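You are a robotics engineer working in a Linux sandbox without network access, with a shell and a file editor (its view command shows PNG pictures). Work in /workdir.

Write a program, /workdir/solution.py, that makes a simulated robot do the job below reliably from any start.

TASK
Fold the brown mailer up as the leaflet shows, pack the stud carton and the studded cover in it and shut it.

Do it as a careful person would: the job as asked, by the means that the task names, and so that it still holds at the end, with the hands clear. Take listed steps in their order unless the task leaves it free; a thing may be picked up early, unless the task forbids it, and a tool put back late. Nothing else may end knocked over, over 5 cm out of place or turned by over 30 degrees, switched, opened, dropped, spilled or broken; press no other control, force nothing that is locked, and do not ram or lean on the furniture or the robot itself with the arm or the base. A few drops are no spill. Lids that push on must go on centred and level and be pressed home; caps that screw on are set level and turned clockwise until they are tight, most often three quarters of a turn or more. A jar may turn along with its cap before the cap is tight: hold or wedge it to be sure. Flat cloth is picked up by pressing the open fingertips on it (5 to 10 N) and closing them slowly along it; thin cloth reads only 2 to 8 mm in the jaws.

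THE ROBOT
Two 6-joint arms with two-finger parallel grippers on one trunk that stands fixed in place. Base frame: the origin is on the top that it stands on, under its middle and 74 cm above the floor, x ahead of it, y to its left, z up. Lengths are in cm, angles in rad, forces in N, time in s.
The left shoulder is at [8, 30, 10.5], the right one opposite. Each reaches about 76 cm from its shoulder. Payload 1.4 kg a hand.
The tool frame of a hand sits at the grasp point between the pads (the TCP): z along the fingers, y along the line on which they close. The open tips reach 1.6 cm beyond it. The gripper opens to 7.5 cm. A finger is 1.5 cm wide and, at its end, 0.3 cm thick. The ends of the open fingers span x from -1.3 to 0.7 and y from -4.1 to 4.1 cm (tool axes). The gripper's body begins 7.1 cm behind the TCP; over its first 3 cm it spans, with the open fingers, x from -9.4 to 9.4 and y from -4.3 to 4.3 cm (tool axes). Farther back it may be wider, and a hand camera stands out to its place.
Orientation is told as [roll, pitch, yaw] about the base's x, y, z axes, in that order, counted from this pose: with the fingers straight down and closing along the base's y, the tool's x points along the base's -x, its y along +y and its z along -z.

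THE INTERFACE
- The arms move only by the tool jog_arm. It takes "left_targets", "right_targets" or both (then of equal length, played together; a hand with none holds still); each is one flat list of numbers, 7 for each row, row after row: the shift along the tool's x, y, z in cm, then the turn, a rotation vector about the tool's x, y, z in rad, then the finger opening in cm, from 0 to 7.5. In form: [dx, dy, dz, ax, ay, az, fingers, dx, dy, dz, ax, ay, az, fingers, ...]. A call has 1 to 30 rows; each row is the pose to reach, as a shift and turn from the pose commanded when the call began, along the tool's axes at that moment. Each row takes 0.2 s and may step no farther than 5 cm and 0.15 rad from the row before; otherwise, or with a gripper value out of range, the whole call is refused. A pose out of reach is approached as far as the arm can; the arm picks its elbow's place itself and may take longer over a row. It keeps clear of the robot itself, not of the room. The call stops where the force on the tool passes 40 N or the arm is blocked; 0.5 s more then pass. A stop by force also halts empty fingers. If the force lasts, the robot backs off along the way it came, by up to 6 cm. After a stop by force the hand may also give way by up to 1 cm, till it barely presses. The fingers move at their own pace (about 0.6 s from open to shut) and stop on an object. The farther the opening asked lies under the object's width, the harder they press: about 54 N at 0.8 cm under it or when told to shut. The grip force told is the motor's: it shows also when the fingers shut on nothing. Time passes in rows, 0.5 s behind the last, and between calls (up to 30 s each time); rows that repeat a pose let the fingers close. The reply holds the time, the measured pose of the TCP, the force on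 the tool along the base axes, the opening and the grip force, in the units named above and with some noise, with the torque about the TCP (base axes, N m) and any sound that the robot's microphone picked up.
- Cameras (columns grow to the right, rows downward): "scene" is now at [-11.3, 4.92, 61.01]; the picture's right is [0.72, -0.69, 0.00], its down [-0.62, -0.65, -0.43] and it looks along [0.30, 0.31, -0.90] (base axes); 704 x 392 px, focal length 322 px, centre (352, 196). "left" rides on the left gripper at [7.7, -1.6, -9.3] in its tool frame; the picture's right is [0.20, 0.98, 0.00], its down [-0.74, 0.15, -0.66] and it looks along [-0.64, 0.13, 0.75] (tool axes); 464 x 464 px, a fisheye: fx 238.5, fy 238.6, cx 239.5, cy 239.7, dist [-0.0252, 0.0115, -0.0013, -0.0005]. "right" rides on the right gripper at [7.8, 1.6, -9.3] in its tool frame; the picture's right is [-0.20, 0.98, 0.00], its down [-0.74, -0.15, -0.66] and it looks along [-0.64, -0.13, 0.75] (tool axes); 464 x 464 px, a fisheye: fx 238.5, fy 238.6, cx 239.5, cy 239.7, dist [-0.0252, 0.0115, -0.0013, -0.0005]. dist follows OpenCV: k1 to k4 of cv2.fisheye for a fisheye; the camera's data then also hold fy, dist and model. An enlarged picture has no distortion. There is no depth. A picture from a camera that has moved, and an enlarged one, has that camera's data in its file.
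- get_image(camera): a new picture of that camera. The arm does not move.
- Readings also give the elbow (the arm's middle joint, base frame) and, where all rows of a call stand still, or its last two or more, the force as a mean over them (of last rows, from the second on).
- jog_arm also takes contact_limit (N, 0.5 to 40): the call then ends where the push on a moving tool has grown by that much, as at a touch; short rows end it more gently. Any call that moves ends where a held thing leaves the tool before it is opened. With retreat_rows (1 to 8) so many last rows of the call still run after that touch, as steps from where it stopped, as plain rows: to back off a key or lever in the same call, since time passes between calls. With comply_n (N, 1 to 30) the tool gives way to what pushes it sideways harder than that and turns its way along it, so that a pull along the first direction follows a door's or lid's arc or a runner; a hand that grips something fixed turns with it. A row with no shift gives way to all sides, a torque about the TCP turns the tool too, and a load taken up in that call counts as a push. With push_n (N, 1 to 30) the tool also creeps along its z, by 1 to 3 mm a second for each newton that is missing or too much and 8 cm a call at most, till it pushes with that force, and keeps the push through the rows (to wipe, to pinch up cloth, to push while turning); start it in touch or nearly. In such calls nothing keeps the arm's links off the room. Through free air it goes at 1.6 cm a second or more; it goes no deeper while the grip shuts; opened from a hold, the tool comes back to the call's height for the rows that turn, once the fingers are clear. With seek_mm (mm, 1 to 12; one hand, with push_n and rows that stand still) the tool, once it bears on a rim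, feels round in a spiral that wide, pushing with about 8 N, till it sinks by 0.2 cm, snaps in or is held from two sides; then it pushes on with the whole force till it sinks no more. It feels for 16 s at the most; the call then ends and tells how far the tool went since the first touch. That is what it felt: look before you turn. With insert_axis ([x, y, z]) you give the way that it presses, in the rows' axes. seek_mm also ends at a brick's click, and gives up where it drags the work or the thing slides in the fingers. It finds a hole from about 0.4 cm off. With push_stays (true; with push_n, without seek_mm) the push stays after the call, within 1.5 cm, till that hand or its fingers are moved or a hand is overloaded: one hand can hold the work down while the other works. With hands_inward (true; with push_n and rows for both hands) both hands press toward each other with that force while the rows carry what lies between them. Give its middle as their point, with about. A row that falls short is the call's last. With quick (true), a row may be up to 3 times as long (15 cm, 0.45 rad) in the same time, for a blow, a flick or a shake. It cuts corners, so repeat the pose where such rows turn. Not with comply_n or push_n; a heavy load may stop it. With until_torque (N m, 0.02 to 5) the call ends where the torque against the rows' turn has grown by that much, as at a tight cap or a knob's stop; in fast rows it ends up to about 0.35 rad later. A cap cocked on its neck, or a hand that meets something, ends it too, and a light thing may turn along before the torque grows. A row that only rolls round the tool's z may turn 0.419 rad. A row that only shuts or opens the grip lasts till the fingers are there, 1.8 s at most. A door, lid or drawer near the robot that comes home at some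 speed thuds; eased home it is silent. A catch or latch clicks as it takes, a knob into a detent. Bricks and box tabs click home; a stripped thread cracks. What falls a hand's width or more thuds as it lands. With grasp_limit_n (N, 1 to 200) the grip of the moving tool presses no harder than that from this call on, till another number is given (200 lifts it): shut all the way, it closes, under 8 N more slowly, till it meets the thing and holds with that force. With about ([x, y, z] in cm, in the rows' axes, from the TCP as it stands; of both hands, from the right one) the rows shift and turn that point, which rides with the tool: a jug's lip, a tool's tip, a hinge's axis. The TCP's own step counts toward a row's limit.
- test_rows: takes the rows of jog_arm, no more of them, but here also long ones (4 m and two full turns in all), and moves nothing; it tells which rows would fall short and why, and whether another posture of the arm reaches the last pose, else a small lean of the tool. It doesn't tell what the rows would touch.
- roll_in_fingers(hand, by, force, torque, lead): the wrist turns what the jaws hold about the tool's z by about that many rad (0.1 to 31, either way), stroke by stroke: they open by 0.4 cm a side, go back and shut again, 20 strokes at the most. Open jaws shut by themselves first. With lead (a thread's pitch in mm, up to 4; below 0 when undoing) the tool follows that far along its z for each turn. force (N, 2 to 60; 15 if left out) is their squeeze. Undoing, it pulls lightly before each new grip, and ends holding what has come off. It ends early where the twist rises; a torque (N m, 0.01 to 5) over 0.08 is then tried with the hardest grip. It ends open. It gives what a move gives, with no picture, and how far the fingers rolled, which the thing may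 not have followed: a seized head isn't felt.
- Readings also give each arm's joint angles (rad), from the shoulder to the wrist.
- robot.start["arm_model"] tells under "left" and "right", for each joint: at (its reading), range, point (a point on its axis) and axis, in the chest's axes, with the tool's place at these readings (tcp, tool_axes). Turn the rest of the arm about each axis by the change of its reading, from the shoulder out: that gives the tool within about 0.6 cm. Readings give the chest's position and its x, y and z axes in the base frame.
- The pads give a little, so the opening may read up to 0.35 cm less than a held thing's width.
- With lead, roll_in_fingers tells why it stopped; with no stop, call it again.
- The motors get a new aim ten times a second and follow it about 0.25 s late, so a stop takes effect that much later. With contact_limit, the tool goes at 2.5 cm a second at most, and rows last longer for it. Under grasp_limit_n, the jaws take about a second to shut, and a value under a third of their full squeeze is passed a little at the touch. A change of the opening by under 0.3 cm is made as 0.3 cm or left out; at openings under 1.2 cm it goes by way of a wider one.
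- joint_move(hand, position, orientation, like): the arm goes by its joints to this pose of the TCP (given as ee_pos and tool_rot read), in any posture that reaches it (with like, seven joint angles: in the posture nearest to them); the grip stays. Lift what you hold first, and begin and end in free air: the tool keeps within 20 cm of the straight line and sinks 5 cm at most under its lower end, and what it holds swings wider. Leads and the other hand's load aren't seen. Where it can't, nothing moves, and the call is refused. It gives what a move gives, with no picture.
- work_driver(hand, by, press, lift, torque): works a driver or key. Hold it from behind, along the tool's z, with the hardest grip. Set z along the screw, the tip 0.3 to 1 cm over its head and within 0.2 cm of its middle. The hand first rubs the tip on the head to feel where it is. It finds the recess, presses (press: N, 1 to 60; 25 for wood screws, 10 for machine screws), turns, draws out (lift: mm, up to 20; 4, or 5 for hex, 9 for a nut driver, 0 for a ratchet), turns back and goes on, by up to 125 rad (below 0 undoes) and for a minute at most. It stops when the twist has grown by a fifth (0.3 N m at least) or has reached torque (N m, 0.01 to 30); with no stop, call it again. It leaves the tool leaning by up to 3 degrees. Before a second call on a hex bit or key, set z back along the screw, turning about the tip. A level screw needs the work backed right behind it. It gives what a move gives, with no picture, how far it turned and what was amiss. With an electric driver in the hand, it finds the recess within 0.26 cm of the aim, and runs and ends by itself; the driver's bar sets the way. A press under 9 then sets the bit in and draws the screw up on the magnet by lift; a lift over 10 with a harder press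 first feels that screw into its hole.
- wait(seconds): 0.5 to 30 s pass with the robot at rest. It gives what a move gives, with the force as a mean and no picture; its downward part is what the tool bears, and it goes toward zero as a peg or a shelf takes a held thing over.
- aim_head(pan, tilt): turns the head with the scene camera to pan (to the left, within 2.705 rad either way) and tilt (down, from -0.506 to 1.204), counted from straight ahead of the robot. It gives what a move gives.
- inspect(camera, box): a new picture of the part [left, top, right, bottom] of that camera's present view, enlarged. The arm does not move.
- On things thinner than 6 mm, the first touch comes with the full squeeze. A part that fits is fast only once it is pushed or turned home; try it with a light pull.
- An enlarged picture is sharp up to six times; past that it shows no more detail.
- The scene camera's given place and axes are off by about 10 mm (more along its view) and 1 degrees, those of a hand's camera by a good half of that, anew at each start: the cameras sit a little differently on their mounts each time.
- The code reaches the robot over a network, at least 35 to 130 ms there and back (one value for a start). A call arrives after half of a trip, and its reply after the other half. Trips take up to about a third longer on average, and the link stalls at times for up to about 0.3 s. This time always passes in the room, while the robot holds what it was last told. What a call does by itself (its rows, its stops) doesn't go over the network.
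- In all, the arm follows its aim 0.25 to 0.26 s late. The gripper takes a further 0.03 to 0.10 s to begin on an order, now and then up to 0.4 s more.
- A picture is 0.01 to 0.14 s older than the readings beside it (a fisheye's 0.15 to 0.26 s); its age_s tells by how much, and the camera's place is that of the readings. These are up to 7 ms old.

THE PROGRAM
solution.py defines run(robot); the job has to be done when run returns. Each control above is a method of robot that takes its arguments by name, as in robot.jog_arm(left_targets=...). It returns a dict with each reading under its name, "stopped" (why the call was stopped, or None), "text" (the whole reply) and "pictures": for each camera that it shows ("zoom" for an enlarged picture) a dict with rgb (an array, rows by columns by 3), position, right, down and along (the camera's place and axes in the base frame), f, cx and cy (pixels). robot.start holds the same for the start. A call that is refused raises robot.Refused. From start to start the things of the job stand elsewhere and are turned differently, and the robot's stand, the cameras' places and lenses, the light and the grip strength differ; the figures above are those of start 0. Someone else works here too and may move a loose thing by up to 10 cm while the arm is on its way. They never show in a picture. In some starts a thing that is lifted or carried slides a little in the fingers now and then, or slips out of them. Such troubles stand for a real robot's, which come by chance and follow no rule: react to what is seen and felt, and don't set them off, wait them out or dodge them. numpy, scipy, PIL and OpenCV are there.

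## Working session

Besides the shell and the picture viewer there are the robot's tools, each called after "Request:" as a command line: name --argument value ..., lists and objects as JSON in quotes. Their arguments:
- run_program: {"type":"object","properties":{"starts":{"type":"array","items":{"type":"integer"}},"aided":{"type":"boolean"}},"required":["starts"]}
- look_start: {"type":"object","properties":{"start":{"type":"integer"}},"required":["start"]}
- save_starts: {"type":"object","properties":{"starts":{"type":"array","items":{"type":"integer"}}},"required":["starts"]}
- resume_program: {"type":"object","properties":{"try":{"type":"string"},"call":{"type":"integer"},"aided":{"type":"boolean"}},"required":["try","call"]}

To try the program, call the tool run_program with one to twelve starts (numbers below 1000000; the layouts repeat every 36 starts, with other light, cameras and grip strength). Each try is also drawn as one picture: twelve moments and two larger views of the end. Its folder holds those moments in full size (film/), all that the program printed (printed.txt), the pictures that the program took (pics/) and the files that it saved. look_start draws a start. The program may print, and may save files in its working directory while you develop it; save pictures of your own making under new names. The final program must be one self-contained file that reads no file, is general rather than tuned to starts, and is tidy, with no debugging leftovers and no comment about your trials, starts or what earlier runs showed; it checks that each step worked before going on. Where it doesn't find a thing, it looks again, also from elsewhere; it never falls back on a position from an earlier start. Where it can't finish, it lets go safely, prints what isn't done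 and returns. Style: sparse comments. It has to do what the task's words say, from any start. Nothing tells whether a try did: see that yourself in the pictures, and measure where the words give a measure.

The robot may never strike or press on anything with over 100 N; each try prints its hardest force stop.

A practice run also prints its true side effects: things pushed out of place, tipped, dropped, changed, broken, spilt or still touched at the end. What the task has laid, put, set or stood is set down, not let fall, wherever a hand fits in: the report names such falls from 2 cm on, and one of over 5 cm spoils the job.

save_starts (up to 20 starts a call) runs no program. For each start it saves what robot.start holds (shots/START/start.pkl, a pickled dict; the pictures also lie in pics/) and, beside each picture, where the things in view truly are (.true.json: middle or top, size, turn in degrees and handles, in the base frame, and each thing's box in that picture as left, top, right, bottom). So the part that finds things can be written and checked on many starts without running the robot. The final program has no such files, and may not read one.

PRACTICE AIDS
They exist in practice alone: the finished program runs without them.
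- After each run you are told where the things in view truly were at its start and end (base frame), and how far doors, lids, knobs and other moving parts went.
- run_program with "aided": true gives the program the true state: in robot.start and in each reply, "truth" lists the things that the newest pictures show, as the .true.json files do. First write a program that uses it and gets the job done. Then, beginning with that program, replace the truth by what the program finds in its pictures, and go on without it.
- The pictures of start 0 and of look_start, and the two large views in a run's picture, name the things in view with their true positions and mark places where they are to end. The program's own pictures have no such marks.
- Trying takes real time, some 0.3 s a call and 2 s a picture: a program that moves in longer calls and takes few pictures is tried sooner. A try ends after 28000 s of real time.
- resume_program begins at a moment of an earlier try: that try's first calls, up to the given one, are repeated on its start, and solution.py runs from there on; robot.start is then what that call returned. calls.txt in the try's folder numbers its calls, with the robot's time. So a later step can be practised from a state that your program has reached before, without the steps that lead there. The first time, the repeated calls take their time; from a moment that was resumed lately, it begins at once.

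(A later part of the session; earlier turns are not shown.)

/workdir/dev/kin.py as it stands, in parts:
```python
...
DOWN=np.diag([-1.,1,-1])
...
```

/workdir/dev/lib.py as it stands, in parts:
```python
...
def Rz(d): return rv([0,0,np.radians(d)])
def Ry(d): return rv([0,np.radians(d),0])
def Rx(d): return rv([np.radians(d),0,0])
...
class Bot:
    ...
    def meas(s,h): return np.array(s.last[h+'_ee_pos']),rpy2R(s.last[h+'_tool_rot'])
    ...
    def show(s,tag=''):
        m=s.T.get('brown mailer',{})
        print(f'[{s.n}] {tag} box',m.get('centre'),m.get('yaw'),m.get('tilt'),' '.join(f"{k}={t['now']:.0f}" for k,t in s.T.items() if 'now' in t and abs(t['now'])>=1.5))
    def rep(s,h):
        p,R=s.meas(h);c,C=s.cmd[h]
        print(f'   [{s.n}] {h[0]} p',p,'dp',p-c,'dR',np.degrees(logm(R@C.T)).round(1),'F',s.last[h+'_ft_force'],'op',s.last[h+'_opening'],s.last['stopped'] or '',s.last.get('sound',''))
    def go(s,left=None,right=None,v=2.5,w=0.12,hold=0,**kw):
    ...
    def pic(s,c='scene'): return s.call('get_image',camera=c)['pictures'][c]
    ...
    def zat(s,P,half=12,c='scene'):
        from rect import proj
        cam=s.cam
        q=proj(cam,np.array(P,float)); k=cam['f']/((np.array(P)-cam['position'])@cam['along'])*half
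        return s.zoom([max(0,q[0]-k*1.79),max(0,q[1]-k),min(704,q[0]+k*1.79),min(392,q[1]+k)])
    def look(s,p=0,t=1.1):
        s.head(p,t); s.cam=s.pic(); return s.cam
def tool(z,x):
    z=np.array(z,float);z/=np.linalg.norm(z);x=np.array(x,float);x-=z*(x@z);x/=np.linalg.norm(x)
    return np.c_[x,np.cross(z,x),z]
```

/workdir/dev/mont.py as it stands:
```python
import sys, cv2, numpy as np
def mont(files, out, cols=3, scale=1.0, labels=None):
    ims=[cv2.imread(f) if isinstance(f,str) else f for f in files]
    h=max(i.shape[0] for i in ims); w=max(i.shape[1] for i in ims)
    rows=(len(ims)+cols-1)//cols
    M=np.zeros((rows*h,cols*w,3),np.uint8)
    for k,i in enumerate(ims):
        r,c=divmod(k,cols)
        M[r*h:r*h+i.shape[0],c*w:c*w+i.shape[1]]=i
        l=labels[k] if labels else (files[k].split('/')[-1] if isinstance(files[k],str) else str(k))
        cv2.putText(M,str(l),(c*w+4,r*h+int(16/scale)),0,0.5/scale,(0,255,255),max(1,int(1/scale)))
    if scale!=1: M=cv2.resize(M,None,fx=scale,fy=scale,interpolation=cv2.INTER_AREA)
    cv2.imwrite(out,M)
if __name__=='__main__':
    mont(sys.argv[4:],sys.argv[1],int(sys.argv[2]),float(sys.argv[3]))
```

View /workdir/viz/a.png

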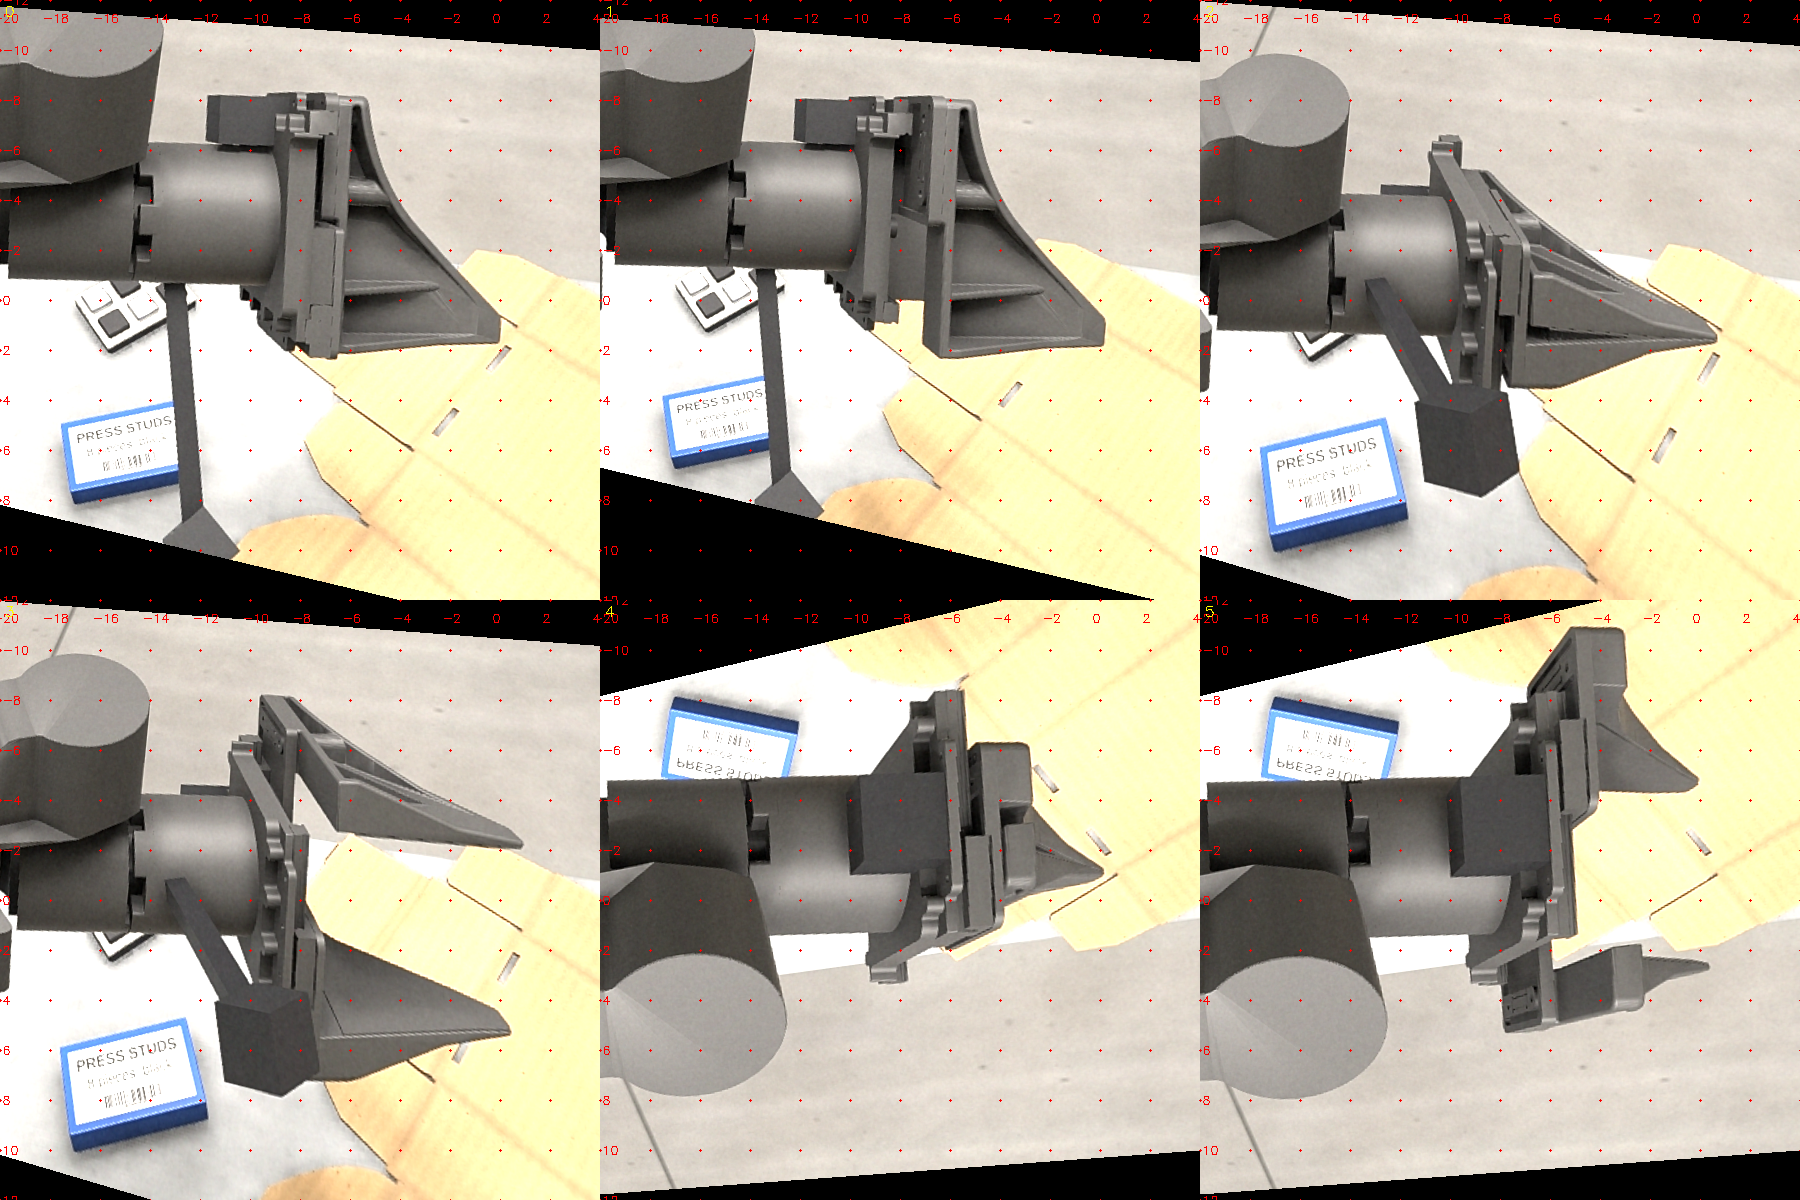

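```bash
cd /workdir; cat >> dev/lib.py <<'E'
def boxpose(b):
    m=b.T['brown mailer'];c=np.array(m['centre']);c[2]=0
    return c,m['yaw']-90
def at(P,R,pt=(0,0,1.6),op=None):
    return (np.array(P,float)-R@np.array(pt,float),R,op)
E
cat > solution.py <<'E'
import sys; sys.path.insert(0,'/workdir/dev')
from lib import *
def run(robot):
    b=Bot(robot)
    b.look(0,1.1)
    c,yaw=boxpose(b)
    R=Rz(60+yaw)@DOWN
    b.go(right=[at(c+[0,0,8],R),at(c+[0,0,2],R)],v=4);b.rep('right')
    for z in [1.2,0.8,0.4,0,-0.4,-0.8,-1.2]:
        b.go(right=at(c+[0,0,z],R),hold=2);b.rep('right')
    b.zat(c,10)
    R=Rz(60)@DOWN
    b.go(right=at([26,0,-1.2],R),v=1,w=0.05);b.rep('right');b.show('nopic')
    b.pic();b.show()
    b.go(right=at([26,0,2],R))
    c,yaw=boxpose(b);B=Rz(yaw)
    R=Rz(70)@Ry(-20)@DOWN
    b.go(right=[at(c+[0,-6,2],R),at(c+[0,-6,-1.2],R)],v=1.5);b.rep('right')
    # lift the left side flap
    R=B@tool([0,-1,-1],[-1,0,0]); 
    lo=(0,3.9*(-1 if R[2,1]>0 else 1),1.6)
    W=lambda u,v,z:c+B@[u,v,z]
    b.go(left=[at(W(0,26,8),R,lo),at(W(0,26,1.5),R,lo)]);b.rep('left')
    for z in [0.8,0.4,0,-0.4]:
        b.go(left=at(W(0,26,z),R,lo),hold=2);b.rep('left')
    b.zat(W(0,22,2),8)
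    for v,z in [(24,-0.3),(23,-0.3),(22.5,0),(22,1),(21,3),(19,5),(14,6),(11,5.5)]:
        b.go(left=at(W(0,v,z),R,lo),v=0.7);b.rep('left');b.zat(W(0,16,2),12);b.show()
    b.go(left=at(W(0,22,8),R,lo),v=1);b.pic();b.show()
E
```

```text
(no output)
```

Request:
run_program --starts '[0]' --aided true

```text
start 0: the program ran to its end; ended at 42 s after 39 calls; force stops 0; side effects: spares box is still touched; picture: runs/009_start0/film.png
truly, at the start (base frame, cm): brown mailer middle [20.1, 1.5, 0.2], turned 77.0 degrees; stud carton middle [19.0, 47.0, 1.0], turned 67.0 degrees; brown mailer inside top [19.7, 1.6, 0.3], turned 77.0 degrees; studded cover middle [1.9, 53.4, 0.9], turned -77.0 degrees; brown mailer right inner wall middle [24.7, 21.6, 0.2], turned to 0.0 degrees (shut 90.0, open 0.0); brown mailer right front ear middle [31.9, 12.4, 0.2], turned to -0.0 degrees (shut 90.0, open 0.0); brown mailer right wall top middle [24.0, 18.4, 0.2], turned to 0.0 degrees (shut 90.0, open 0.0); brown mailer left front ear middle [26.0, -13.4, 0.2], turned to -0.0 degrees (shut 90.0, open 0.0); brown mailer right outer wall middle [23.2, 15.1, 0.2], turned to 0.0 degrees (shut 90.0, open 0.0); brown mailer left inner wall middle [15.5, -18.6, 0.2], turned to 0.0 degrees (shut 90.0, open 0.0); brown mailer left wall top middle [16.2, -15.3, 0.2], turned to 0.0 degrees (shut 90.0, open 0.0); brown mailer right back ear middle [14.2, 16.5, 0.2], turned to 0.0 degrees (shut 90.0, open 0.0); brown mailer left outer wall middle [17.0, -12.0, 0.2], turned to 0.0 degrees (shut 90.0, open 0.0); brown mailer front wall middle [29.0, -0.5, 0.2], turned to 0.0 degrees (shut 90.0, open 0.0); brown mailer right lid wing middle [4.9, 17.3, 0.2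], turned to 0.0 degrees (shut 90.0, open 0.0); brown mailer left back ear middle [8.3, -9.3, 0.2], turned to 0.0 degrees (shut 90.0, open 0.0)
truly, at the end (base frame, cm): brown mailer middle [23.2, 0.7, 0.2], turned 78.0 degrees; stud carton middle [19.0, 47.0, 1.0], turned 67.0 degrees; brown mailer inside top [22.9, 0.8, 0.3], turned 78.0 degrees; studded cover middle [1.9, 53.4, 0.9], turned -77.0 degrees; brown mailer left outer wall middle [20.5, -12.9, 0.2], turned to 0.0 degrees (shut 90.0, open 0.0); brown mailer left front ear middle [29.5, -14.1, 0.2], turned to 0.0 degrees (shut 90.0, open 0.0); brown mailer front wall middle [32.2, -1.2, 0.2], turned to 0.0 degrees (shut 90.0, open 0.0); brown mailer left wall top middle [19.8, -16.3, 0.2], turned to -0.0 degrees (shut 90.0, open 0.0); brown mailer right inner wall middle [27.4, 20.9, 0.2], turned to 0.2 degrees (shut 90.0, open 0.0); brown mailer right wall top middle [26.7, 17.6, 0.2], turned to 0.3 degrees (shut 90.0, open 0.0); brown mailer left back ear middle [11.7, -10.5, 0.2], turned to 0.0 degrees (shut 90.0, open 0.0); brown mailer right outer wall middle [26.0, 14.3, 0.2], turned to 0.1 degrees (shut 90.0, open 0.0); brown mailer back wall middle [14.2, 2.5, 0.2], turned to 0.0 degrees (shut 90.0, open 0.0); brown mailer left inner wall middle [19.1, -19.5, 0.2], turned to -0.0 degrees (shut 90.0, open 0.0); brown mailer right front ear middle [34.8, 11.8, 0.2], turned to 0.0 degrees (shut 90.0, open 0.0); brown mailer right back ear middle [17.0, 15.5, 0.2], turned to 0.0 degrees (shut 90.0, open 0.0)
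truly, parts that move: brown mailer right inner wall turns from 90 (shut) to 0 (open) degrees: 0 at the start, 0 to 0.2 on the way, 0.2 at the end; brown mailer right front ear turns from 90 (shut) to 0 (open) degrees: -0 at the start, -0 to -0 on the way, 0 at the end; brown mailer right wall top turns from 90 (shut) to 0 (open) degrees: 0 at the start, 0 to 0.3 on the way, 0.3 at the end; brown mailer left front ear turns from 90 (shut) to 0 (open) degrees: -0 at the start, -0 to -0 on the way, 0 at the end; brown mailer right outer wall turns from 90 (shut) to 0 (open) degrees: 0 at the start, 0 to 0.6 on the way, 0.1 at the end; brown mailer left inner wall turns from 90 (shut) to 0 (open) degrees: 0 at the start, 0 to 0 on the way, -0 at the end; brown mailer left wall top turns from 90 (shut) to 0 (open) degrees: 0 at the start, 0 to 0 on the way, -0 at the end; brown mailer right back ear turns from 90 (shut) to 0 (open) degrees: 0 at the start, 0 to 0 on the way, 0 at the end
   [5] r p [20.18  1.62  2.91] dp [0.08 0.12 0.51] dR [0.8 0.  0.2] F [0.1, -0.2, 0.3] op 7.49  
   [6] r p [20.16  1.59  2.51] dp [0.06 0.09 0.51] dR [0.8 0.  0.2] F [0.1, -1.0, 1.8] op 7.49  
   [7] r p [20.18  1.7   2.18] dp [0.08 0.2  0.58] dR [ 0.9 -0.   0.2] F [-0.9, -0.2, 1.6] op 7.49  
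   [8] r p [20.19  1.72  2.14] dp [0.09 0.22 0.94] dR [ 0.9 -0.   0.2] F [1.3, 1.2, 4.9] op 7.49  
   [9] r p [20.21  1.72  2.11] dp [0.11 0.22 1.31] dR [ 0.9 -0.   0.2] F [0.4, 1.6, 6.3] op 7.49  
   [10] r p [20.17  1.74  2.09] dp [0.07 0.24 1.69] dR [1.  0.  0.2] F [1.3, 2.7, 9.1] op 7.49  
   [12] r p [24.68 -0.01  1.99] dp [-1.32 -0.01  1.59] dR [ 0.5  1.4 -0.3] F [-5.3, -2.3, 8.4] op 7.49  
[12] nopic box [23.1, 0.7, 0.2] 78.0 0 
[13]  box [23.2, 0.7, 0.2] 78.0 0 
   [15] r p [23.01 -5.71  2.32] dp [-0.    0.1   2.02] dR [ 0.6  0.2 -0.4] F [0.3, -1.8, 16.8] op 7.49  
   [16] l p [28.46 24.57  5.77] dp [0.19 0.03 0.38] dR [ 0.6 -0.4  0. ] F [3.3, 0.0, 1.0] op 7.49  
   [17] l p [28.49 24.6   5.03] dp [0.22 0.06 0.34] dR [ 0.6 -0.4  0. ] F [0.1, -0.6, 1.0] op 7.49  
   [18] l p [28.44 24.58  4.65] dp [0.17 0.04 0.36] dR [ 0.6 -0.4  0. ] F [0.2, -0.1, 1.0] op 7.49  
   [19] l p [28.37 24.58  4.2 ] dp [0.1  0.04 0.31] dR [ 0.7 -0.3 -0. ] F [0.9, -0.1, 1.4] op 7.49  
   [20] l p [28.32 24.59  3.96] dp [0.05 0.05 0.47] dR [ 0.6 -0.2 -0. ] F [1.4, -0.2, 3.4] op 7.49  
   [22] l p [28.35 23.52  3.93] dp [0.5  0.94 0.34] dR [ 1.8 -0.9  0.6] F [3.9, 6.4, 5.1] op 7.49  
[23]  box [23.2, 0.7, 0.2] 78.0 0 
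   [24] l p [28.32 22.56  3.94] dp [0.68 0.95 0.35] dR [ 1.7 -1.5  0.5] F [0.8, 4.3, 1.8] op 7.49  
[25]  box [23.2, 0.7, 0.2] 78.0 0 
   [26] l p [28.07 21.74  3.97] dp [0.53 0.62 0.08] dR [ 1.4 -1.2 -0.1] F [3.8, 4.6, 4.3] op 7.49  
[27]  box [23.2, 0.7, 0.2] 78.0 0 
   [28] l p [28.02 21.59  4.19] dp [ 0.58  0.96 -0.7 ] dR [ 2.2 -1.6 -0.3] F [2.2, 6.0, 0.3] op 7.49  
[29]  box [23.2, 0.7, 0.2] 78.0 0 
   [30] l p [27.04 19.92  6.42] dp [-0.19  0.27 -0.47] dR [0.6 0.6 0. ] F [0.7, 1.3, -1.8] op 7.49  
[31]  box [23.2, 0.7, 0.2] 78.0 0 
   [32] l p [26.6  18.03  8.41] dp [-0.21  0.34 -0.48] dR [0.6 0.6 0. ] F [-1.0, 0.6, -2.2] op 7.49  
[33]  box [23.2, 0.7, 0.2] 78.0 0 
   [34] l p [25.93 13.01  9.75] dp [ 0.16  0.21 -0.14] dR [0.6 0.1 0.1] F [2.2, 1.3, 1.5] op 7.49  
[35]  box [23.2, 0.7, 0.2] 78.0 0 
   [36] l p [25.3   9.86  9.4 ] dp [ 0.15 -0.01  0.01] dR [0.1 0.2 0.1] F [3.6, 0.0, 0.6] op 7.49  
[37]  box [23.2, 0.7, 0.2] 78.0 0 
[39]  box [23.2, 0.7, 0.2] 78.0 0
```

```bash
cd /workdir; d=$(ls -d runs/* | tail -1); cat $d/printed.txt; python3 dev/mont.py viz/a.png 3 0.8 $(ls $d/pics/*.png | tail -n +4)
```

```text
   [3] r p [20.31  1.65  4.22] dp [0.21 0.15 0.62] dR [ 1.1 -0.   0.1] F [0.5, 0.6, 2.2] op 7.49  
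   [4] r p [20.26  1.67  3.35] dp [0.16 0.17 0.55] dR [0.8 0.  0.2] F [0.4, 0.5, 1.2] op 7.49  
   [5] r p [20.18  1.62  2.91] dp [0.08 0.12 0.51] dR [0.8 0.  0.2] F [0.1, -0.2, 0.3] op 7.49  
   [6] r p [20.16  1.59  2.51] dp [0.06 0.09 0.51] dR [0.8 0.  0.2] F [0.1, -1.0, 1.8] op 7.49  
   [7] r p [20.18  1.7   2.18] dp [0.08 0.2  0.58] dR [ 0.9 -0.   0.2] F [-0.9, -0.2, 1.6] op 7.49  
   [8] r p [20.19  1.72  2.14] dp [0.09 0.22 0.94] dR [ 0.9 -0.   0.2] F [1.3, 1.2, 4.9] op 7.49  
   [9] r p [20.21  1.72  2.11] dp [0.11 0.22 1.31] dR [ 0.9 -0.   0.2] F [0.4, 1.6, 6.3] op 7.49  
   [10] r p [20.17  1.74  2.09] dp [0.07 0.24 1.69] dR [1.  0.  0.2] F [1.3, 2.7, 9.1] op 7.49  
   [12] r p [24.68 -0.01  1.99] dp [-1.32 -0.01  1.59] dR [ 0.5  1.4 -0.3] F [-5.3, -2.3, 8.4] op 7.49  
[12] nopic box [23.1, 0.7, 0.2] 78.0 0 
[13]  box [23.2, 0.7, 0.2] 78.0 0 
   [15] r p [23.01 -5.71  2.32] dp [-0.    0.1   2.02] dR [ 0.6  0.2 -0.4] F [0.3, -1.8, 16.8] op 7.49  
   [16] l p [28.46 24.57  5.77] dp [0.19 0.03 0.38] dR [ 0.6 -0.4  0. ] F [3.3, 0.0, 1.0] op 7.49  
   [17] l p [28.49 24.6   5.03] dp [0.22 0.06 0.34] dR [ 0.6 -0.4  0. ] F [0.1, -0.6, 1.0] op 7.49  
   [18] l p [28.44 24.58  4.65] dp [0.17 0.04 0.36] dR [ 0.6 -0.4  0. ] F [0.2, -0.1, 1.0] op 7.49  
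   [19] l p [28.37 24.58  4.2 ] dp [0.1  0.04 0.31] dR [ 0.7 -0.3 -0. ] F [0.9, -0.1, 1.4] op 7.49  
   [20] l p [28.32 24.59  3.96] dp [0.05 0.05 0.47] dR [ 0.6 -0.2 -0. ] F [1.4, -0.2, 3.4] op 7.49  
   [22] l p [28.35 23.52  3.93] dp [0.5  0.94 0.34] dR [ 1.8 -0.9  0.6] F [3.9, 6.4, 5.1] op 7.49  
[23]  box [23.2, 0.7, 0.2] 78.0 0 
   [24] l p [28.32 22.56  3.94] dp [0.68 0.95 0.35] dR [ 1.7 -1.5  0.5] F [0.8, 4.3, 1.8] op 7.49  
[25]  box [23.2, 0.7, 0.2] 78.0 0 
   [26] l p [28.07 21.74  3.97] dp [0.53 0.62 0.08] dR [ 1.4 -1.2 -0.1] F [3.8, 4.6, 4.3] op 7.49  
[27]  box [23.2, 0.7, 0.2] 78.0 0 
   [28] l p [28.02 21.59  4.19] dp [ 0.58  0.96 -0.7 ] dR [ 2.2 -1.6 -0.3] F [2.2, 6.0, 0.3] op 7.49  
[29]  box [23.2, 0.7, 0.2] 78.0 0 
   [30] l p [27.04 19.92  6.42] dp [-0.19  0.27 -0.47] dR [0.6 0.6 0. ] F [0.7, 1.3, -1.8] op 7.49  
[31]  box [23.2, 0.7, 0.2] 78.0 0 
   [32] l p [26.6  18.03  8.41] dp [-0.21  0.34 -0.48] dR [0.6 0.6 0. ] F [-1.0, 0.6, -2.2] op 7.49  
[33]  box [23.2, 0.7, 0.2] 78.0 0 
   [34] l p [25.93 13.01  9.75] dp [ 0.16  0.21 -0.14] dR [0.6 0.1 0.1] F [2.2, 1.3, 1.5] op 7.49  
[35]  box [23.2, 0.7, 0.2] 78.0 0 
   [36] l p [25.3   9.86  9.4 ] dp [ 0.15 -0.01  0.01] dR [0.1 0.2 0.1] F [3.6, 0.0, 0.6] op 7.49  
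[37]  box [23.2, 0.7, 0.2] 78.0 0 
[39]  box [23.2, 0.7, 0.2] 78.0 0 
```

View /workdir/viz/a.png

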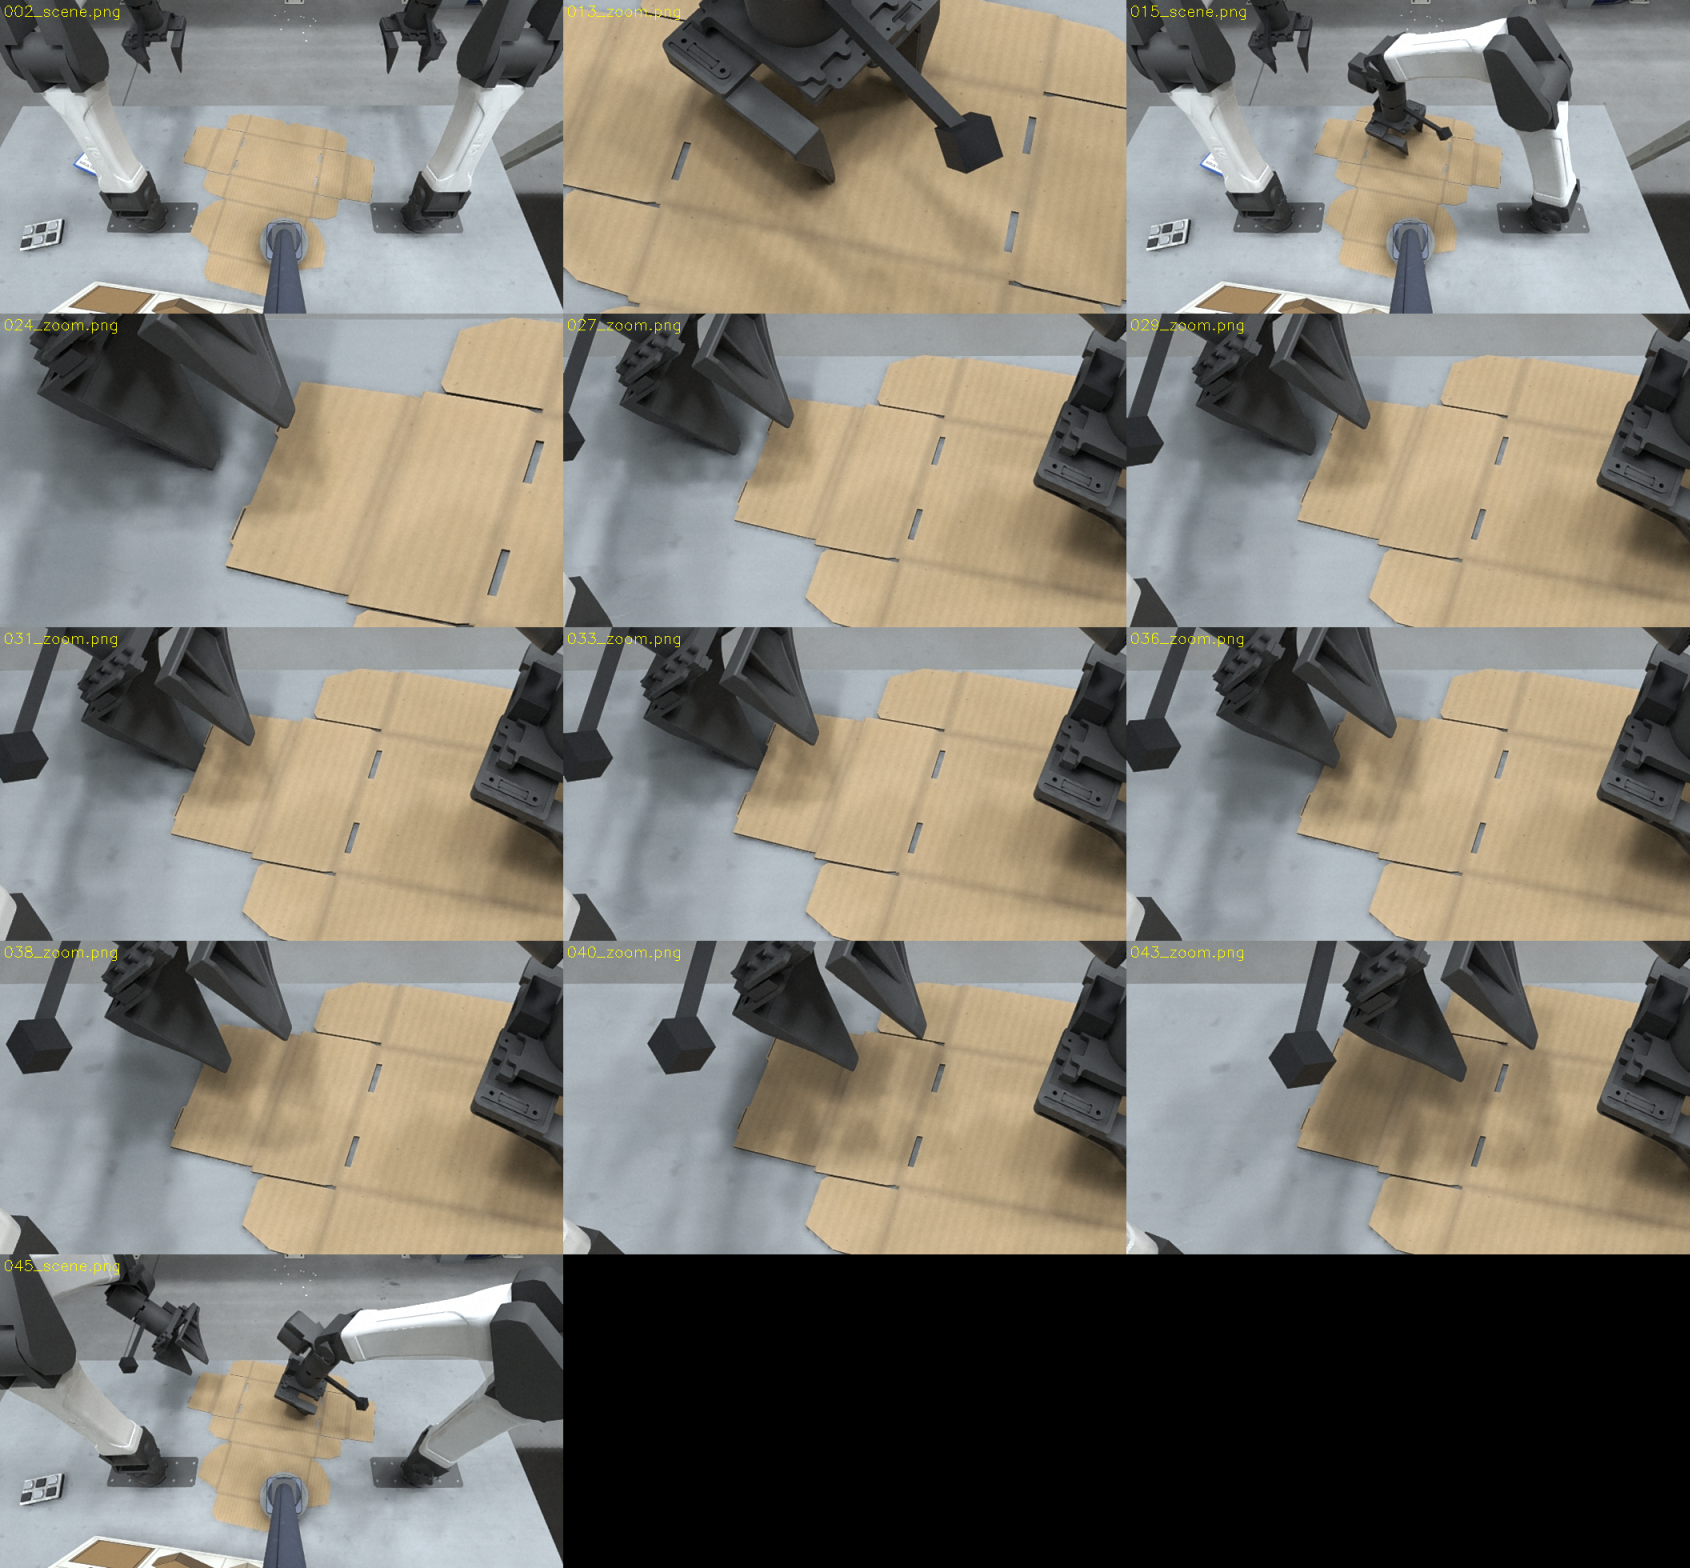

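```bash
cd /workdir; cat >> dev/lib.py <<'E'
import sys
def quiet(): sys.stdout=open('log.txt','w',buffering=1)
E
cat > dev/last.sh <<'E'
cd /workdir; d=$(ls -d runs/* | sort -V | tail -1); echo $d; cat $d/log.txt; python3 dev/mont.py viz/a.png ${1:-3} ${2:-0.6} $(ls $d/pics/*.png | grep -v /000_)
E
chmod +x dev/last.sh
cat > solution.py <<'E'
import sys; sys.path.insert(0,'/workdir/dev')
from lib import *
def run(robot):
    quiet()
    b=Bot(robot,('009_start0',26))
    b.cam=b.pic()
    c,yaw=boxpose(b);B=Rz(yaw)
    R=B@tool([0,-1,-1],[-1,0,0]); 
    lo=(0,3.9*(-1 if R[2,1]>0 else 1),1.6)
    W=lambda u,v,z:c+B@[u,v,z]
    for v,z in [(21.8,-0.2),(21.2,-0.2),(21.2,0.5),(21.2,1.2),(21.2,2),(21,3)]:
        b.go(left=at(W(0,v,z),R,lo),v=0.5);b.rep('left');b.show()
    b.zat(W(0,16,2),12)
    for v,z in [(19,5),(17,6),(14,6),(11,5.5)]:
        b.go(left=at(W(0,v,z),R,lo),v=0.7);b.rep('left');b.show()
    b.zat(W(0,16,2),12)
    b.go(left=at(W(0,26,5),R,lo),v=1);b.pic();b.show()
E
```

```text
(no output)
```

Request:
resume_program --try "009_start0" --call 26 --aided true

```text
start 0: the program ran to its end; ended at 48 s after 15 calls; force stops 0; side effects: spares box is still touched; picture: runs/010_start0/film.png
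truly, at the start (base frame, cm): brown mailer middle [20.1, 1.5, 0.2], turned 77.0 degrees; stud carton middle [19.0, 47.0, 1.0], turned 67.0 degrees; brown mailer inside top [19.7, 1.6, 0.3], turned 77.0 degrees; studded cover middle [1.9, 53.4, 0.9], turned -77.0 degrees; brown mailer right inner wall middle [24.7, 21.6, 0.2], turned to 0.0 degrees (shut 90.0, open 0.0); brown mailer right front ear middle [31.9, 12.4, 0.2], turned to -0.0 degrees (shut 90.0, open 0.0); brown mailer right wall top middle [24.0, 18.4, 0.2], turned to 0.0 degrees (shut 90.0, open 0.0); brown mailer left front ear middle [26.0, -13.4, 0.2], turned to -0.0 degrees (shut 90.0, open 0.0); brown mailer right outer wall middle [23.2, 15.1, 0.2], turned to 0.0 degrees (shut 90.0, open 0.0); brown mailer left inner wall middle [15.5, -18.6, 0.2], turned to 0.0 degrees (shut 90.0, open 0.0); brown mailer left wall top middle [16.2, -15.3, 0.2], turned to 0.0 degrees (shut 90.0, open 0.0); brown mailer right back ear middle [14.2, 16.5, 0.2], turned to 0.0 degrees (shut 90.0, open 0.0); brown mailer left outer wall middle [17.0, -12.0, 0.2], turned to 0.0 degrees (shut 90.0, open 0.0); brown mailer front wall middle [29.0, -0.5, 0.2], turned to 0.0 degrees (shut 90.0, open 0.0); brown mailer right lid wing middle [4.9, 17.3, 0.2], turned to 0.0 degrees (shut 90.0, open 0.0); brown mailer left back ear middle [8.3, -9.3, 0.2], turned to 0.0 degrees (shut 90.0, open 0.0)
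truly, at the end (base frame, cm): brown mailer middle [23.2, 0.7, 0.2], turned 78.0 degrees; stud carton middle [19.0, 47.0, 1.0], turned 67.0 degrees; brown mailer inside top [22.9, 0.8, 0.3], turned 78.0 degrees; studded cover middle [1.9, 53.4, 0.9], turned -77.0 degrees; brown mailer left outer wall middle [20.5, -12.9, 0.2], turned to 0.0 degrees (shut 90.0, open 0.0); brown mailer right inner wall middle [27.4, 20.9, 0.3], turned to 0.7 degrees (shut 90.0, open 0.0); brown mailer left front ear middle [29.5, -14.1, 0.2], turned to 0.0 degrees (shut 90.0, open 0.0); brown mailer front wall middle [32.2, -1.2, 0.2], turned to 0.0 degrees (shut 90.0, open 0.0); brown mailer left wall top middle [19.8, -16.3, 0.2], turned to -0.0 degrees (shut 90.0, open 0.0); brown mailer right wall top middle [26.7, 17.6, 0.2], turned to 0.7 degrees (shut 90.0, open 0.0); brown mailer left back ear middle [11.7, -10.5, 0.2], turned to 0.0 degrees (shut 90.0, open 0.0); brown mailer back wall middle [14.2, 2.5, 0.2], turned to 0.0 degrees (shut 90.0, open 0.0); brown mailer right outer wall middle [26.0, 14.3, 0.2], turned to 0.1 degrees (shut 90.0, open 0.0); brown mailer left inner wall middle [19.1, -19.5, 0.2], turned to -0.0 degrees (shut 90.0, open 0.0); brown mailer right front ear middle [34.8, 11.8, 0.2], turned to 0.0 degrees (shut 90.0, open 0.0); brown mailer right back ear middle [17.0, 15.5, 0.2], turned to 0.0 degrees (shut 90.0, open 0.0)
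truly, parts that move: brown mailer right inner wall turns from 90 (shut) to 0 (open) degrees: 0 at the start, 0 to 0.7 on the way, 0.7 at the end; brown mailer right front ear turns from 90 (shut) to 0 (open) degrees: -0 at the start, -0 to -0 on the way, 0 at the end; brown mailer right wall top turns from 90 (shut) to 0 (open) degrees: 0 at the start, 0 to 0.8 on the way, 0.7 at the end; brown mailer left front ear turns from 90 (shut) to 0 (open) degrees: -0 at the start, -0 to -0 on the way, 0 at the end; brown mailer right outer wall turns from 90 (shut) to 0 (open) degrees: 0 at the start, 0 to 0.1 on the way, 0.1 at the end; brown mailer left inner wall turns from 90 (shut) to 0 (open) degrees: 0 at the start, 0 to 0 on the way, -0 at the end; brown mailer left wall top turns from 90 (shut) to 0 (open) degrees: 0 at the start, 0 to 0 on the way, -0 at the end; brown mailer right back ear turns from 90 (shut) to 0 (open) degrees: 0 at the start, 0 to 0 on the way, 0 at the end
```

```bash
/workdir/dev/last.sh 2 0.7
```

```text
runs/010_start0
   [28] l p [28.1  21.62  3.9 ] dp [0.71 1.19 0.21] dR [ 2.  -1.4  0.6] F [2.8, 8.1, 6.5] op 7.49  
[28]  box [23.2, 0.7, 0.2] 78.0 0 
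   [29] l p [28.14 21.46  3.87] dp [0.87 1.61 0.18] dR [ 3.5 -2.   0.5] F [3.6, 9.8, 8.7] op 7.49  
[29]  box [23.2, 0.7, 0.2] 78.0 0 
   [30] l p [28.06 21.44  3.88] dp [ 0.79  1.59 -0.51] dR [ 3.9 -2.   0.1] F [2.6, 7.5, 3.7] op 7.49  
[30]  box [23.2, 0.7, 0.2] 78.0 0 
   [31] l p [28.04 21.43  3.91] dp [ 0.77  1.58 -1.18] dR [ 4.1 -2.2 -0. ] F [1.5, 6.8, -2.0] op 7.49  
[31]  box [23.2, 0.7, 0.2] 78.0 0 
   [32] l p [27.32 20.3   5.16] dp [ 0.05  0.45 -0.73] dR [ 1.6 -0.4 -0.6] F [0.1, 0.4, -1.4] op 7.49  
[32]  box [23.2, 0.7, 0.2] 78.0 0 
   [33] l p [27.08 19.96  6.25] dp [-0.15  0.31 -0.64] dR [ 0.7  0.5 -0.1] F [-0.1, 0.5, -1.3] op 7.49  
[33]  box [23.2, 0.7, 0.2] 78.0 0 
   [35] l p [26.73 18.01  8.36] dp [-0.08  0.32 -0.53] dR [ 0.7  0.6 -0. ] F [0.0, 1.3, -1.6] op 7.49  
[35]  box [23.2, 0.7, 0.2] 78.0 0 
   [36] l p [26.22 16.06  9.46] dp [-0.18  0.32 -0.43] dR [0.7 0.9 0.1] F [1.2, 1.2, -0.5] op 7.49  
[36]  box [23.2, 0.7, 0.2] 78.0 0 
   [37] l p [25.95 12.98  9.8 ] dp [ 0.18  0.18 -0.09] dR [ 0.6 -0.   0.1] F [2.0, 0.4, 1.2] op 7.49  
[37]  box [23.2, 0.7, 0.2] 78.0 0 
   [38] l p [25.39  9.98  9.36] dp [ 0.24  0.11 -0.03] dR [0.1 0.2 0.1] F [2.8, 0.8, 0.7] op 7.49  
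[38]  box [23.2, 0.7, 0.2] 78.0 0 
[41]  box [23.2, 0.7, 0.2] 78.0 0 
```

View /workdir/viz/a.png

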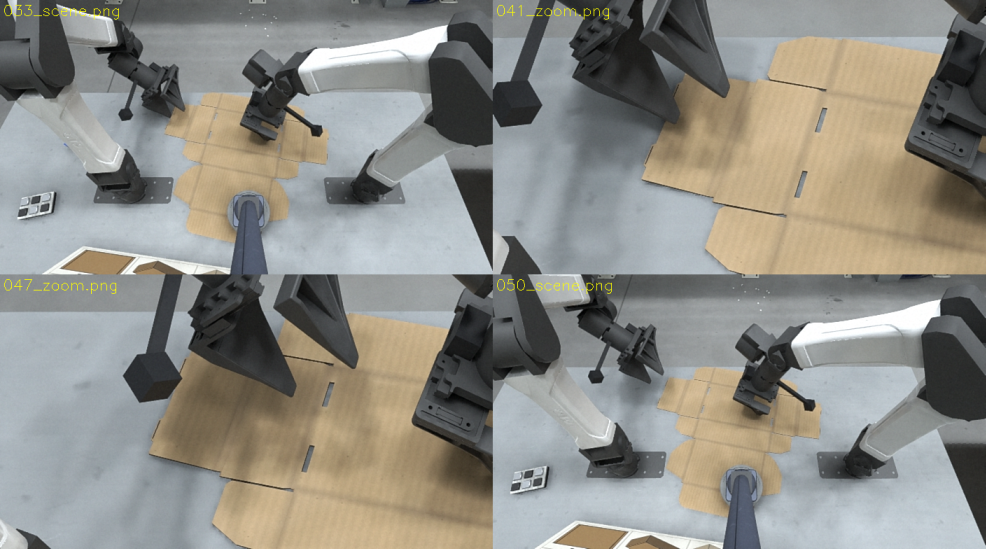

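```bash
cd /workdir; cat > solution.py <<'E'
import sys; sys.path.insert(0,'/workdir/dev')
from lib import *
def run(robot):
    quiet()
    b=Bot(robot,('009_start0',26))
    b.cam=b.pic()
    c,yaw=boxpose(b);B=Rz(yaw)
    W=lambda u,v,z:c+B@[u,v,z]
    p,R=b.cmd['left']; b.go(left=(p+[0,3,3],R))
    for mode,t in [('pad',0),('pad',15),('pad',30),('pad',65),('edge',10),('edge',-10),('shut',15)]:
        z=Rx(-t)@[0,0,-1]
        if mode=='edge':
            R=B@tool(z,[0,1,0]);lo=(-0.6,0,1.6);op=0
        elif mode=='shut':
            R=B@tool(z,[-1,0,0]);lo=(0,0,1.6);op=0
        else:
            R=B@tool(z,[-1,0,0]);lo=(0,3.9,1.6);op=7.5
        b.go(left=[at(W(0,26,3),R,lo,op),at(W(0,25,1),R,lo,op)],v=1.5)
        b.go(left=at(W(0,25,-0.7),R,lo),v=0.5)
        p,Rm=b.meas('left');z0=(p+Rm@lo)[2]
        print(mode,t,'z0',z0)
        b.go(left=at(W(0,21.8,z0-0.5),R,lo),v=0.5);b.rep('left')
        b.zat(W(0,23.6,1),3)
        b.go(left=at(W(0,21.8,z0+2),R,lo),v=0.3);b.rep('left');b.show()
        b.zat(W(0,23.6,1),3)
        b.go(left=[at(W(0,26,2),R,lo),at(W(0,26,5),R,lo)]);b.show()
        if sum(b.T[k]['now'] for k in ['lOW','lWT','lIW'])>1:
            b.go(left=[at(W(0,22,5),R,lo),at(W(0,22,-0.3),R,lo),at(W(0,22,-0.4),R,lo),at(W(0,22,3),R,lo)],v=1);b.show()
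E
```

```text
(no output)
```

Request:
resume_program --try "009_start0" --call 26 --aided true

```text
start 0: the program ran to its end; ended at 110 s after 53 calls; force stops 0; side effects: spares box is still touched; picture: runs/011_start0/film.png
truly, at the start (base frame, cm): brown mailer middle [20.1, 1.5, 0.2], turned 77.0 degrees; stud carton middle [19.0, 47.0, 1.0], turned 67.0 degrees; brown mailer inside top [19.7, 1.6, 0.3], turned 77.0 degrees; studded cover middle [1.9, 53.4, 0.9], turned -77.0 degrees; brown mailer right inner wall middle [24.7, 21.6, 0.2], turned to 0.0 degrees (shut 90.0, open 0.0); brown mailer right front ear middle [31.9, 12.4, 0.2], turned to -0.0 degrees (shut 90.0, open 0.0); brown mailer right wall top middle [24.0, 18.4, 0.2], turned to 0.0 degrees (shut 90.0, open 0.0); brown mailer left front ear middle [26.0, -13.4, 0.2], turned to -0.0 degrees (shut 90.0, open 0.0); brown mailer right outer wall middle [23.2, 15.1, 0.2], turned to 0.0 degrees (shut 90.0, open 0.0); brown mailer left inner wall middle [15.5, -18.6, 0.2], turned to 0.0 degrees (shut 90.0, open 0.0); brown mailer left wall top middle [16.2, -15.3, 0.2], turned to 0.0 degrees (shut 90.0, open 0.0); brown mailer right back ear middle [14.2, 16.5, 0.2], turned to 0.0 degrees (shut 90.0, open 0.0); brown mailer left outer wall middle [17.0, -12.0, 0.2], turned to 0.0 degrees (shut 90.0, open 0.0); brown mailer front wall middle [29.0, -0.5, 0.2], turned to 0.0 degrees (shut 90.0, open 0.0); brown mailer right lid wing middle [4.9, 17.3, 0.2], turned to 0.0 degrees (shut 90.0, open 0.0); brown mailer left back ear middle [8.3, -9.3, 0.2], turned to 0.0 degrees (shut 90.0, open 0.0)
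truly, at the end (base frame, cm): brown mailer middle [23.3, 0.8, 0.2], turned 78.0 degrees; brown mailer inside top [22.9, 0.8, 0.3], turned 78.0 degrees; studded cover middle [1.9, 53.4, 0.9], turned -77.0 degrees; brown mailer right inner wall middle [27.4, 21.0, 0.2], turned to 0.1 degrees (shut 90.0, open 0.0); brown mailer left outer wall middle [20.5, -12.9, 0.2], turned to 0.0 degrees (shut 90.0, open 0.0); brown mailer right wall top middle [26.7, 17.7, 0.2], turned to -0.1 degrees (shut 90.0, open 0.0); brown mailer left front ear middle [29.5, -14.0, 0.2], turned to 0.0 degrees (shut 90.0, open 0.0); brown mailer front wall middle [32.2, -1.1, 0.2], turned to 0.0 degrees (shut 90.0, open 0.0); brown mailer left wall top middle [19.8, -16.2, 0.2], turned to -0.0 degrees (shut 90.0, open 0.0); brown mailer right outer wall middle [26.0, 14.4, 0.2], turned to 0.0 degrees (shut 90.0, open 0.0); brown mailer left back ear middle [11.7, -10.4, 0.2], turned to 0.0 degrees (shut 90.0, open 0.0); brown mailer back wall middle [14.2, 2.6, 0.2], turned to 0.0 degrees (shut 90.0, open 0.0); brown mailer left inner wall middle [19.1, -19.4, 0.2], turned to -0.0 degrees (shut 90.0, open 0.0); brown mailer right back ear middle [17.0, 15.5, 0.2], turned to 0.0 degrees (shut 90.0, open 0.0); brown mailer right front ear middle [34.8, 11.9, 0.2], turned to 0.0 degrees (shut 90.0, open 0.0); brown mailer left lid wing middle [2.9, -7.3, 0.2], turned to 0.0 degrees (shut 90.0, open 0.0)
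truly, parts that move: brown mailer right inner wall turns from 90 (shut) to 0 (open) degrees: 0 at the start, 0 to 1.9 on the way, 0.1 at the end; brown mailer right front ear turns from 90 (shut) to 0 (open) degrees: -0 at the start, -0 to -0 on the way, 0 at the end; brown mailer right wall top turns from 90 (shut) to 0 (open) degrees: 0 at the start, -0.1 to 2.3 on the way, -0.1 at the end; brown mailer left front ear turns from 90 (shut) to 0 (open) degrees: -0 at the start, -0 to -0 on the way, 0 at the end; brown mailer right outer wall turns from 90 (shut) to 0 (open) degrees: 0 at the start, 0 to 4.4 on the way, 0 at the end; brown mailer left inner wall turns from 90 (shut) to 0 (open) degrees: 0 at the start, 0 to 0 on the way, -0 at the end; brown mailer left wall top turns from 90 (shut) to 0 (open) degrees: 0 at the start, 0 to 0 on the way, -0 at the end; brown mailer right back ear turns from 90 (shut) to 0 (open) degrees: 0 at the start, 0 to 0 on the way, 0 at the end
```

```bash
/workdir/dev/last.sh 4 0.5
```

```text
runs/011_start0
pad 0 z0 0.18789056693141415
   [31] l p [27.47 20.17  2.26] dp [0.55 1.96 0.97] dR [ 3.9 -2.1 -0.8] F [2.1, 6.1, 6.3] op 7.46  
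   [33] l p [26.84 18.6   3.37] dp [-0.08  0.39 -0.42] dR [ 0.9  0.3 -0.1] F [0.0, 0.3, -1.6] op 7.49  
[33]  box [23.2, 0.7, 0.2] 78.0 0 
[35]  box [23.2, 0.7, 0.2] 78.0 0 
pad 15 z0 -0.05186518120923589
   [38] l p [27.47 20.06  2.33] dp [0.43 1.32 0.33] dR [ 3.  -1.1 -0.5] F [4.1, 4.1, 4.0] op 7.49  
   [40] l p [27.4  20.01  3.76] dp [ 0.36  1.27 -0.74] dR [ 3.  -0.8 -0.6] F [0.6, 3.1, -1.8] op 7.49  
[40]  box [23.2, 0.7, 0.2] 78.0 0 lIW=2 lWT=2 lOW=4
[42]  box [23.2, 0.7, 0.2] 78.0 0 
[43]  box [23.2, 0.7, 0.2] 78.0 0 
pad 30 z0 -0.034793398681959076
   [46] l p [28.02 21.61  3.08] dp [0.82 2.11 0.28] dR [ 5.2 -2.2  0.1] F [4.3, 8.3, 8.2] op 7.49  
   [48] l p [27.07 19.79  4.7 ] dp [-0.13  0.29 -0.6 ] dR [ 1.1  0.5 -0.2] F [-0.7, 1.0, -1.9] op 7.49  
[48]  box [23.2, 0.7, 0.2] 78.0 0 
[50]  box [23.2, 0.7, 0.2] 78.0 0 
pad 65 z0 0.11037473076228643
   [53] l p [28.32 23.12  4.34] dp [0.63 1.29 0.52] dR [ 1.2 -0.8  1.1] F [4.9, 13.2, 6.9] op 7.49  
   [55] l p [28.17 22.98  4.88] dp [ 0.48  1.15 -1.44] dR [ 2.6 -2.6 -0.7] F [0.7, 6.2, -1.6] op 7.49  
[55]  box [23.2, 0.7, 0.2] 78.0 0 lIW=2 lWT=2
[57]  box [23.2, 0.7, 0.2] 78.0 0 
[58]  box [23.2, 0.7, 0.2] 78.0 0 
edge 10 z0 -0.40812198058109606
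   [61] l p [28.43 25.99  1.06] dp [0.52 3.12 0.5 ] dR [ 9.2 -2.4  1.4] F [-3.3, 6.5, 31.5] op 0.0  
   [63] l p [28.66 25.91  1.44] dp [ 0.75  3.04 -1.62] dR [ 8.9 -3.1  1.5] F [-0.8, 6.8, 11.1] op 0.0  
[63]  box [23.2, 0.7, 0.2] 78.0 0 
[65]  box [23.2, 0.7, 0.2] 78.0 0 
edge -10 z0 -0.47692589883111847
   [68] l p [28.6  25.4   1.37] dp [0.8  3.07 0.67] dR [10.8 -3.6 -0.6] F [-1.8, 3.3, 20.4] op 0.0  
   [70] l p [28.45 25.13  1.48] dp [ 0.65  2.8  -1.72] dR [ 9.6 -3.  -0.5] F [1.3, 4.9, 3.0] op 0.0  
[70]  box [23.3, 0.7, 0.2] 78.0 0 
[72]  box [23.3, 0.7, 0.2] 78.0 0 
shut 15 z0 -0.28369673171262266
   [75] l p [28.52 25.86  1.07] dp [0.7  3.43 0.31] dR [ 8.3 -1.9  0. ] F [3.1, 11.7, 33.9] op 0.0  
   [77] l p [28.81 25.82  1.5 ] dp [ 0.99  3.39 -1.76] dR [ 8.9 -2.9 -0.5] F [3.6, 11.9, 16.0] op 0.0  
[77]  box [23.3, 0.8, 0.2] 78.0 0 
[79]  box [23.3, 0.8, 0.2] 78.0 0 
```

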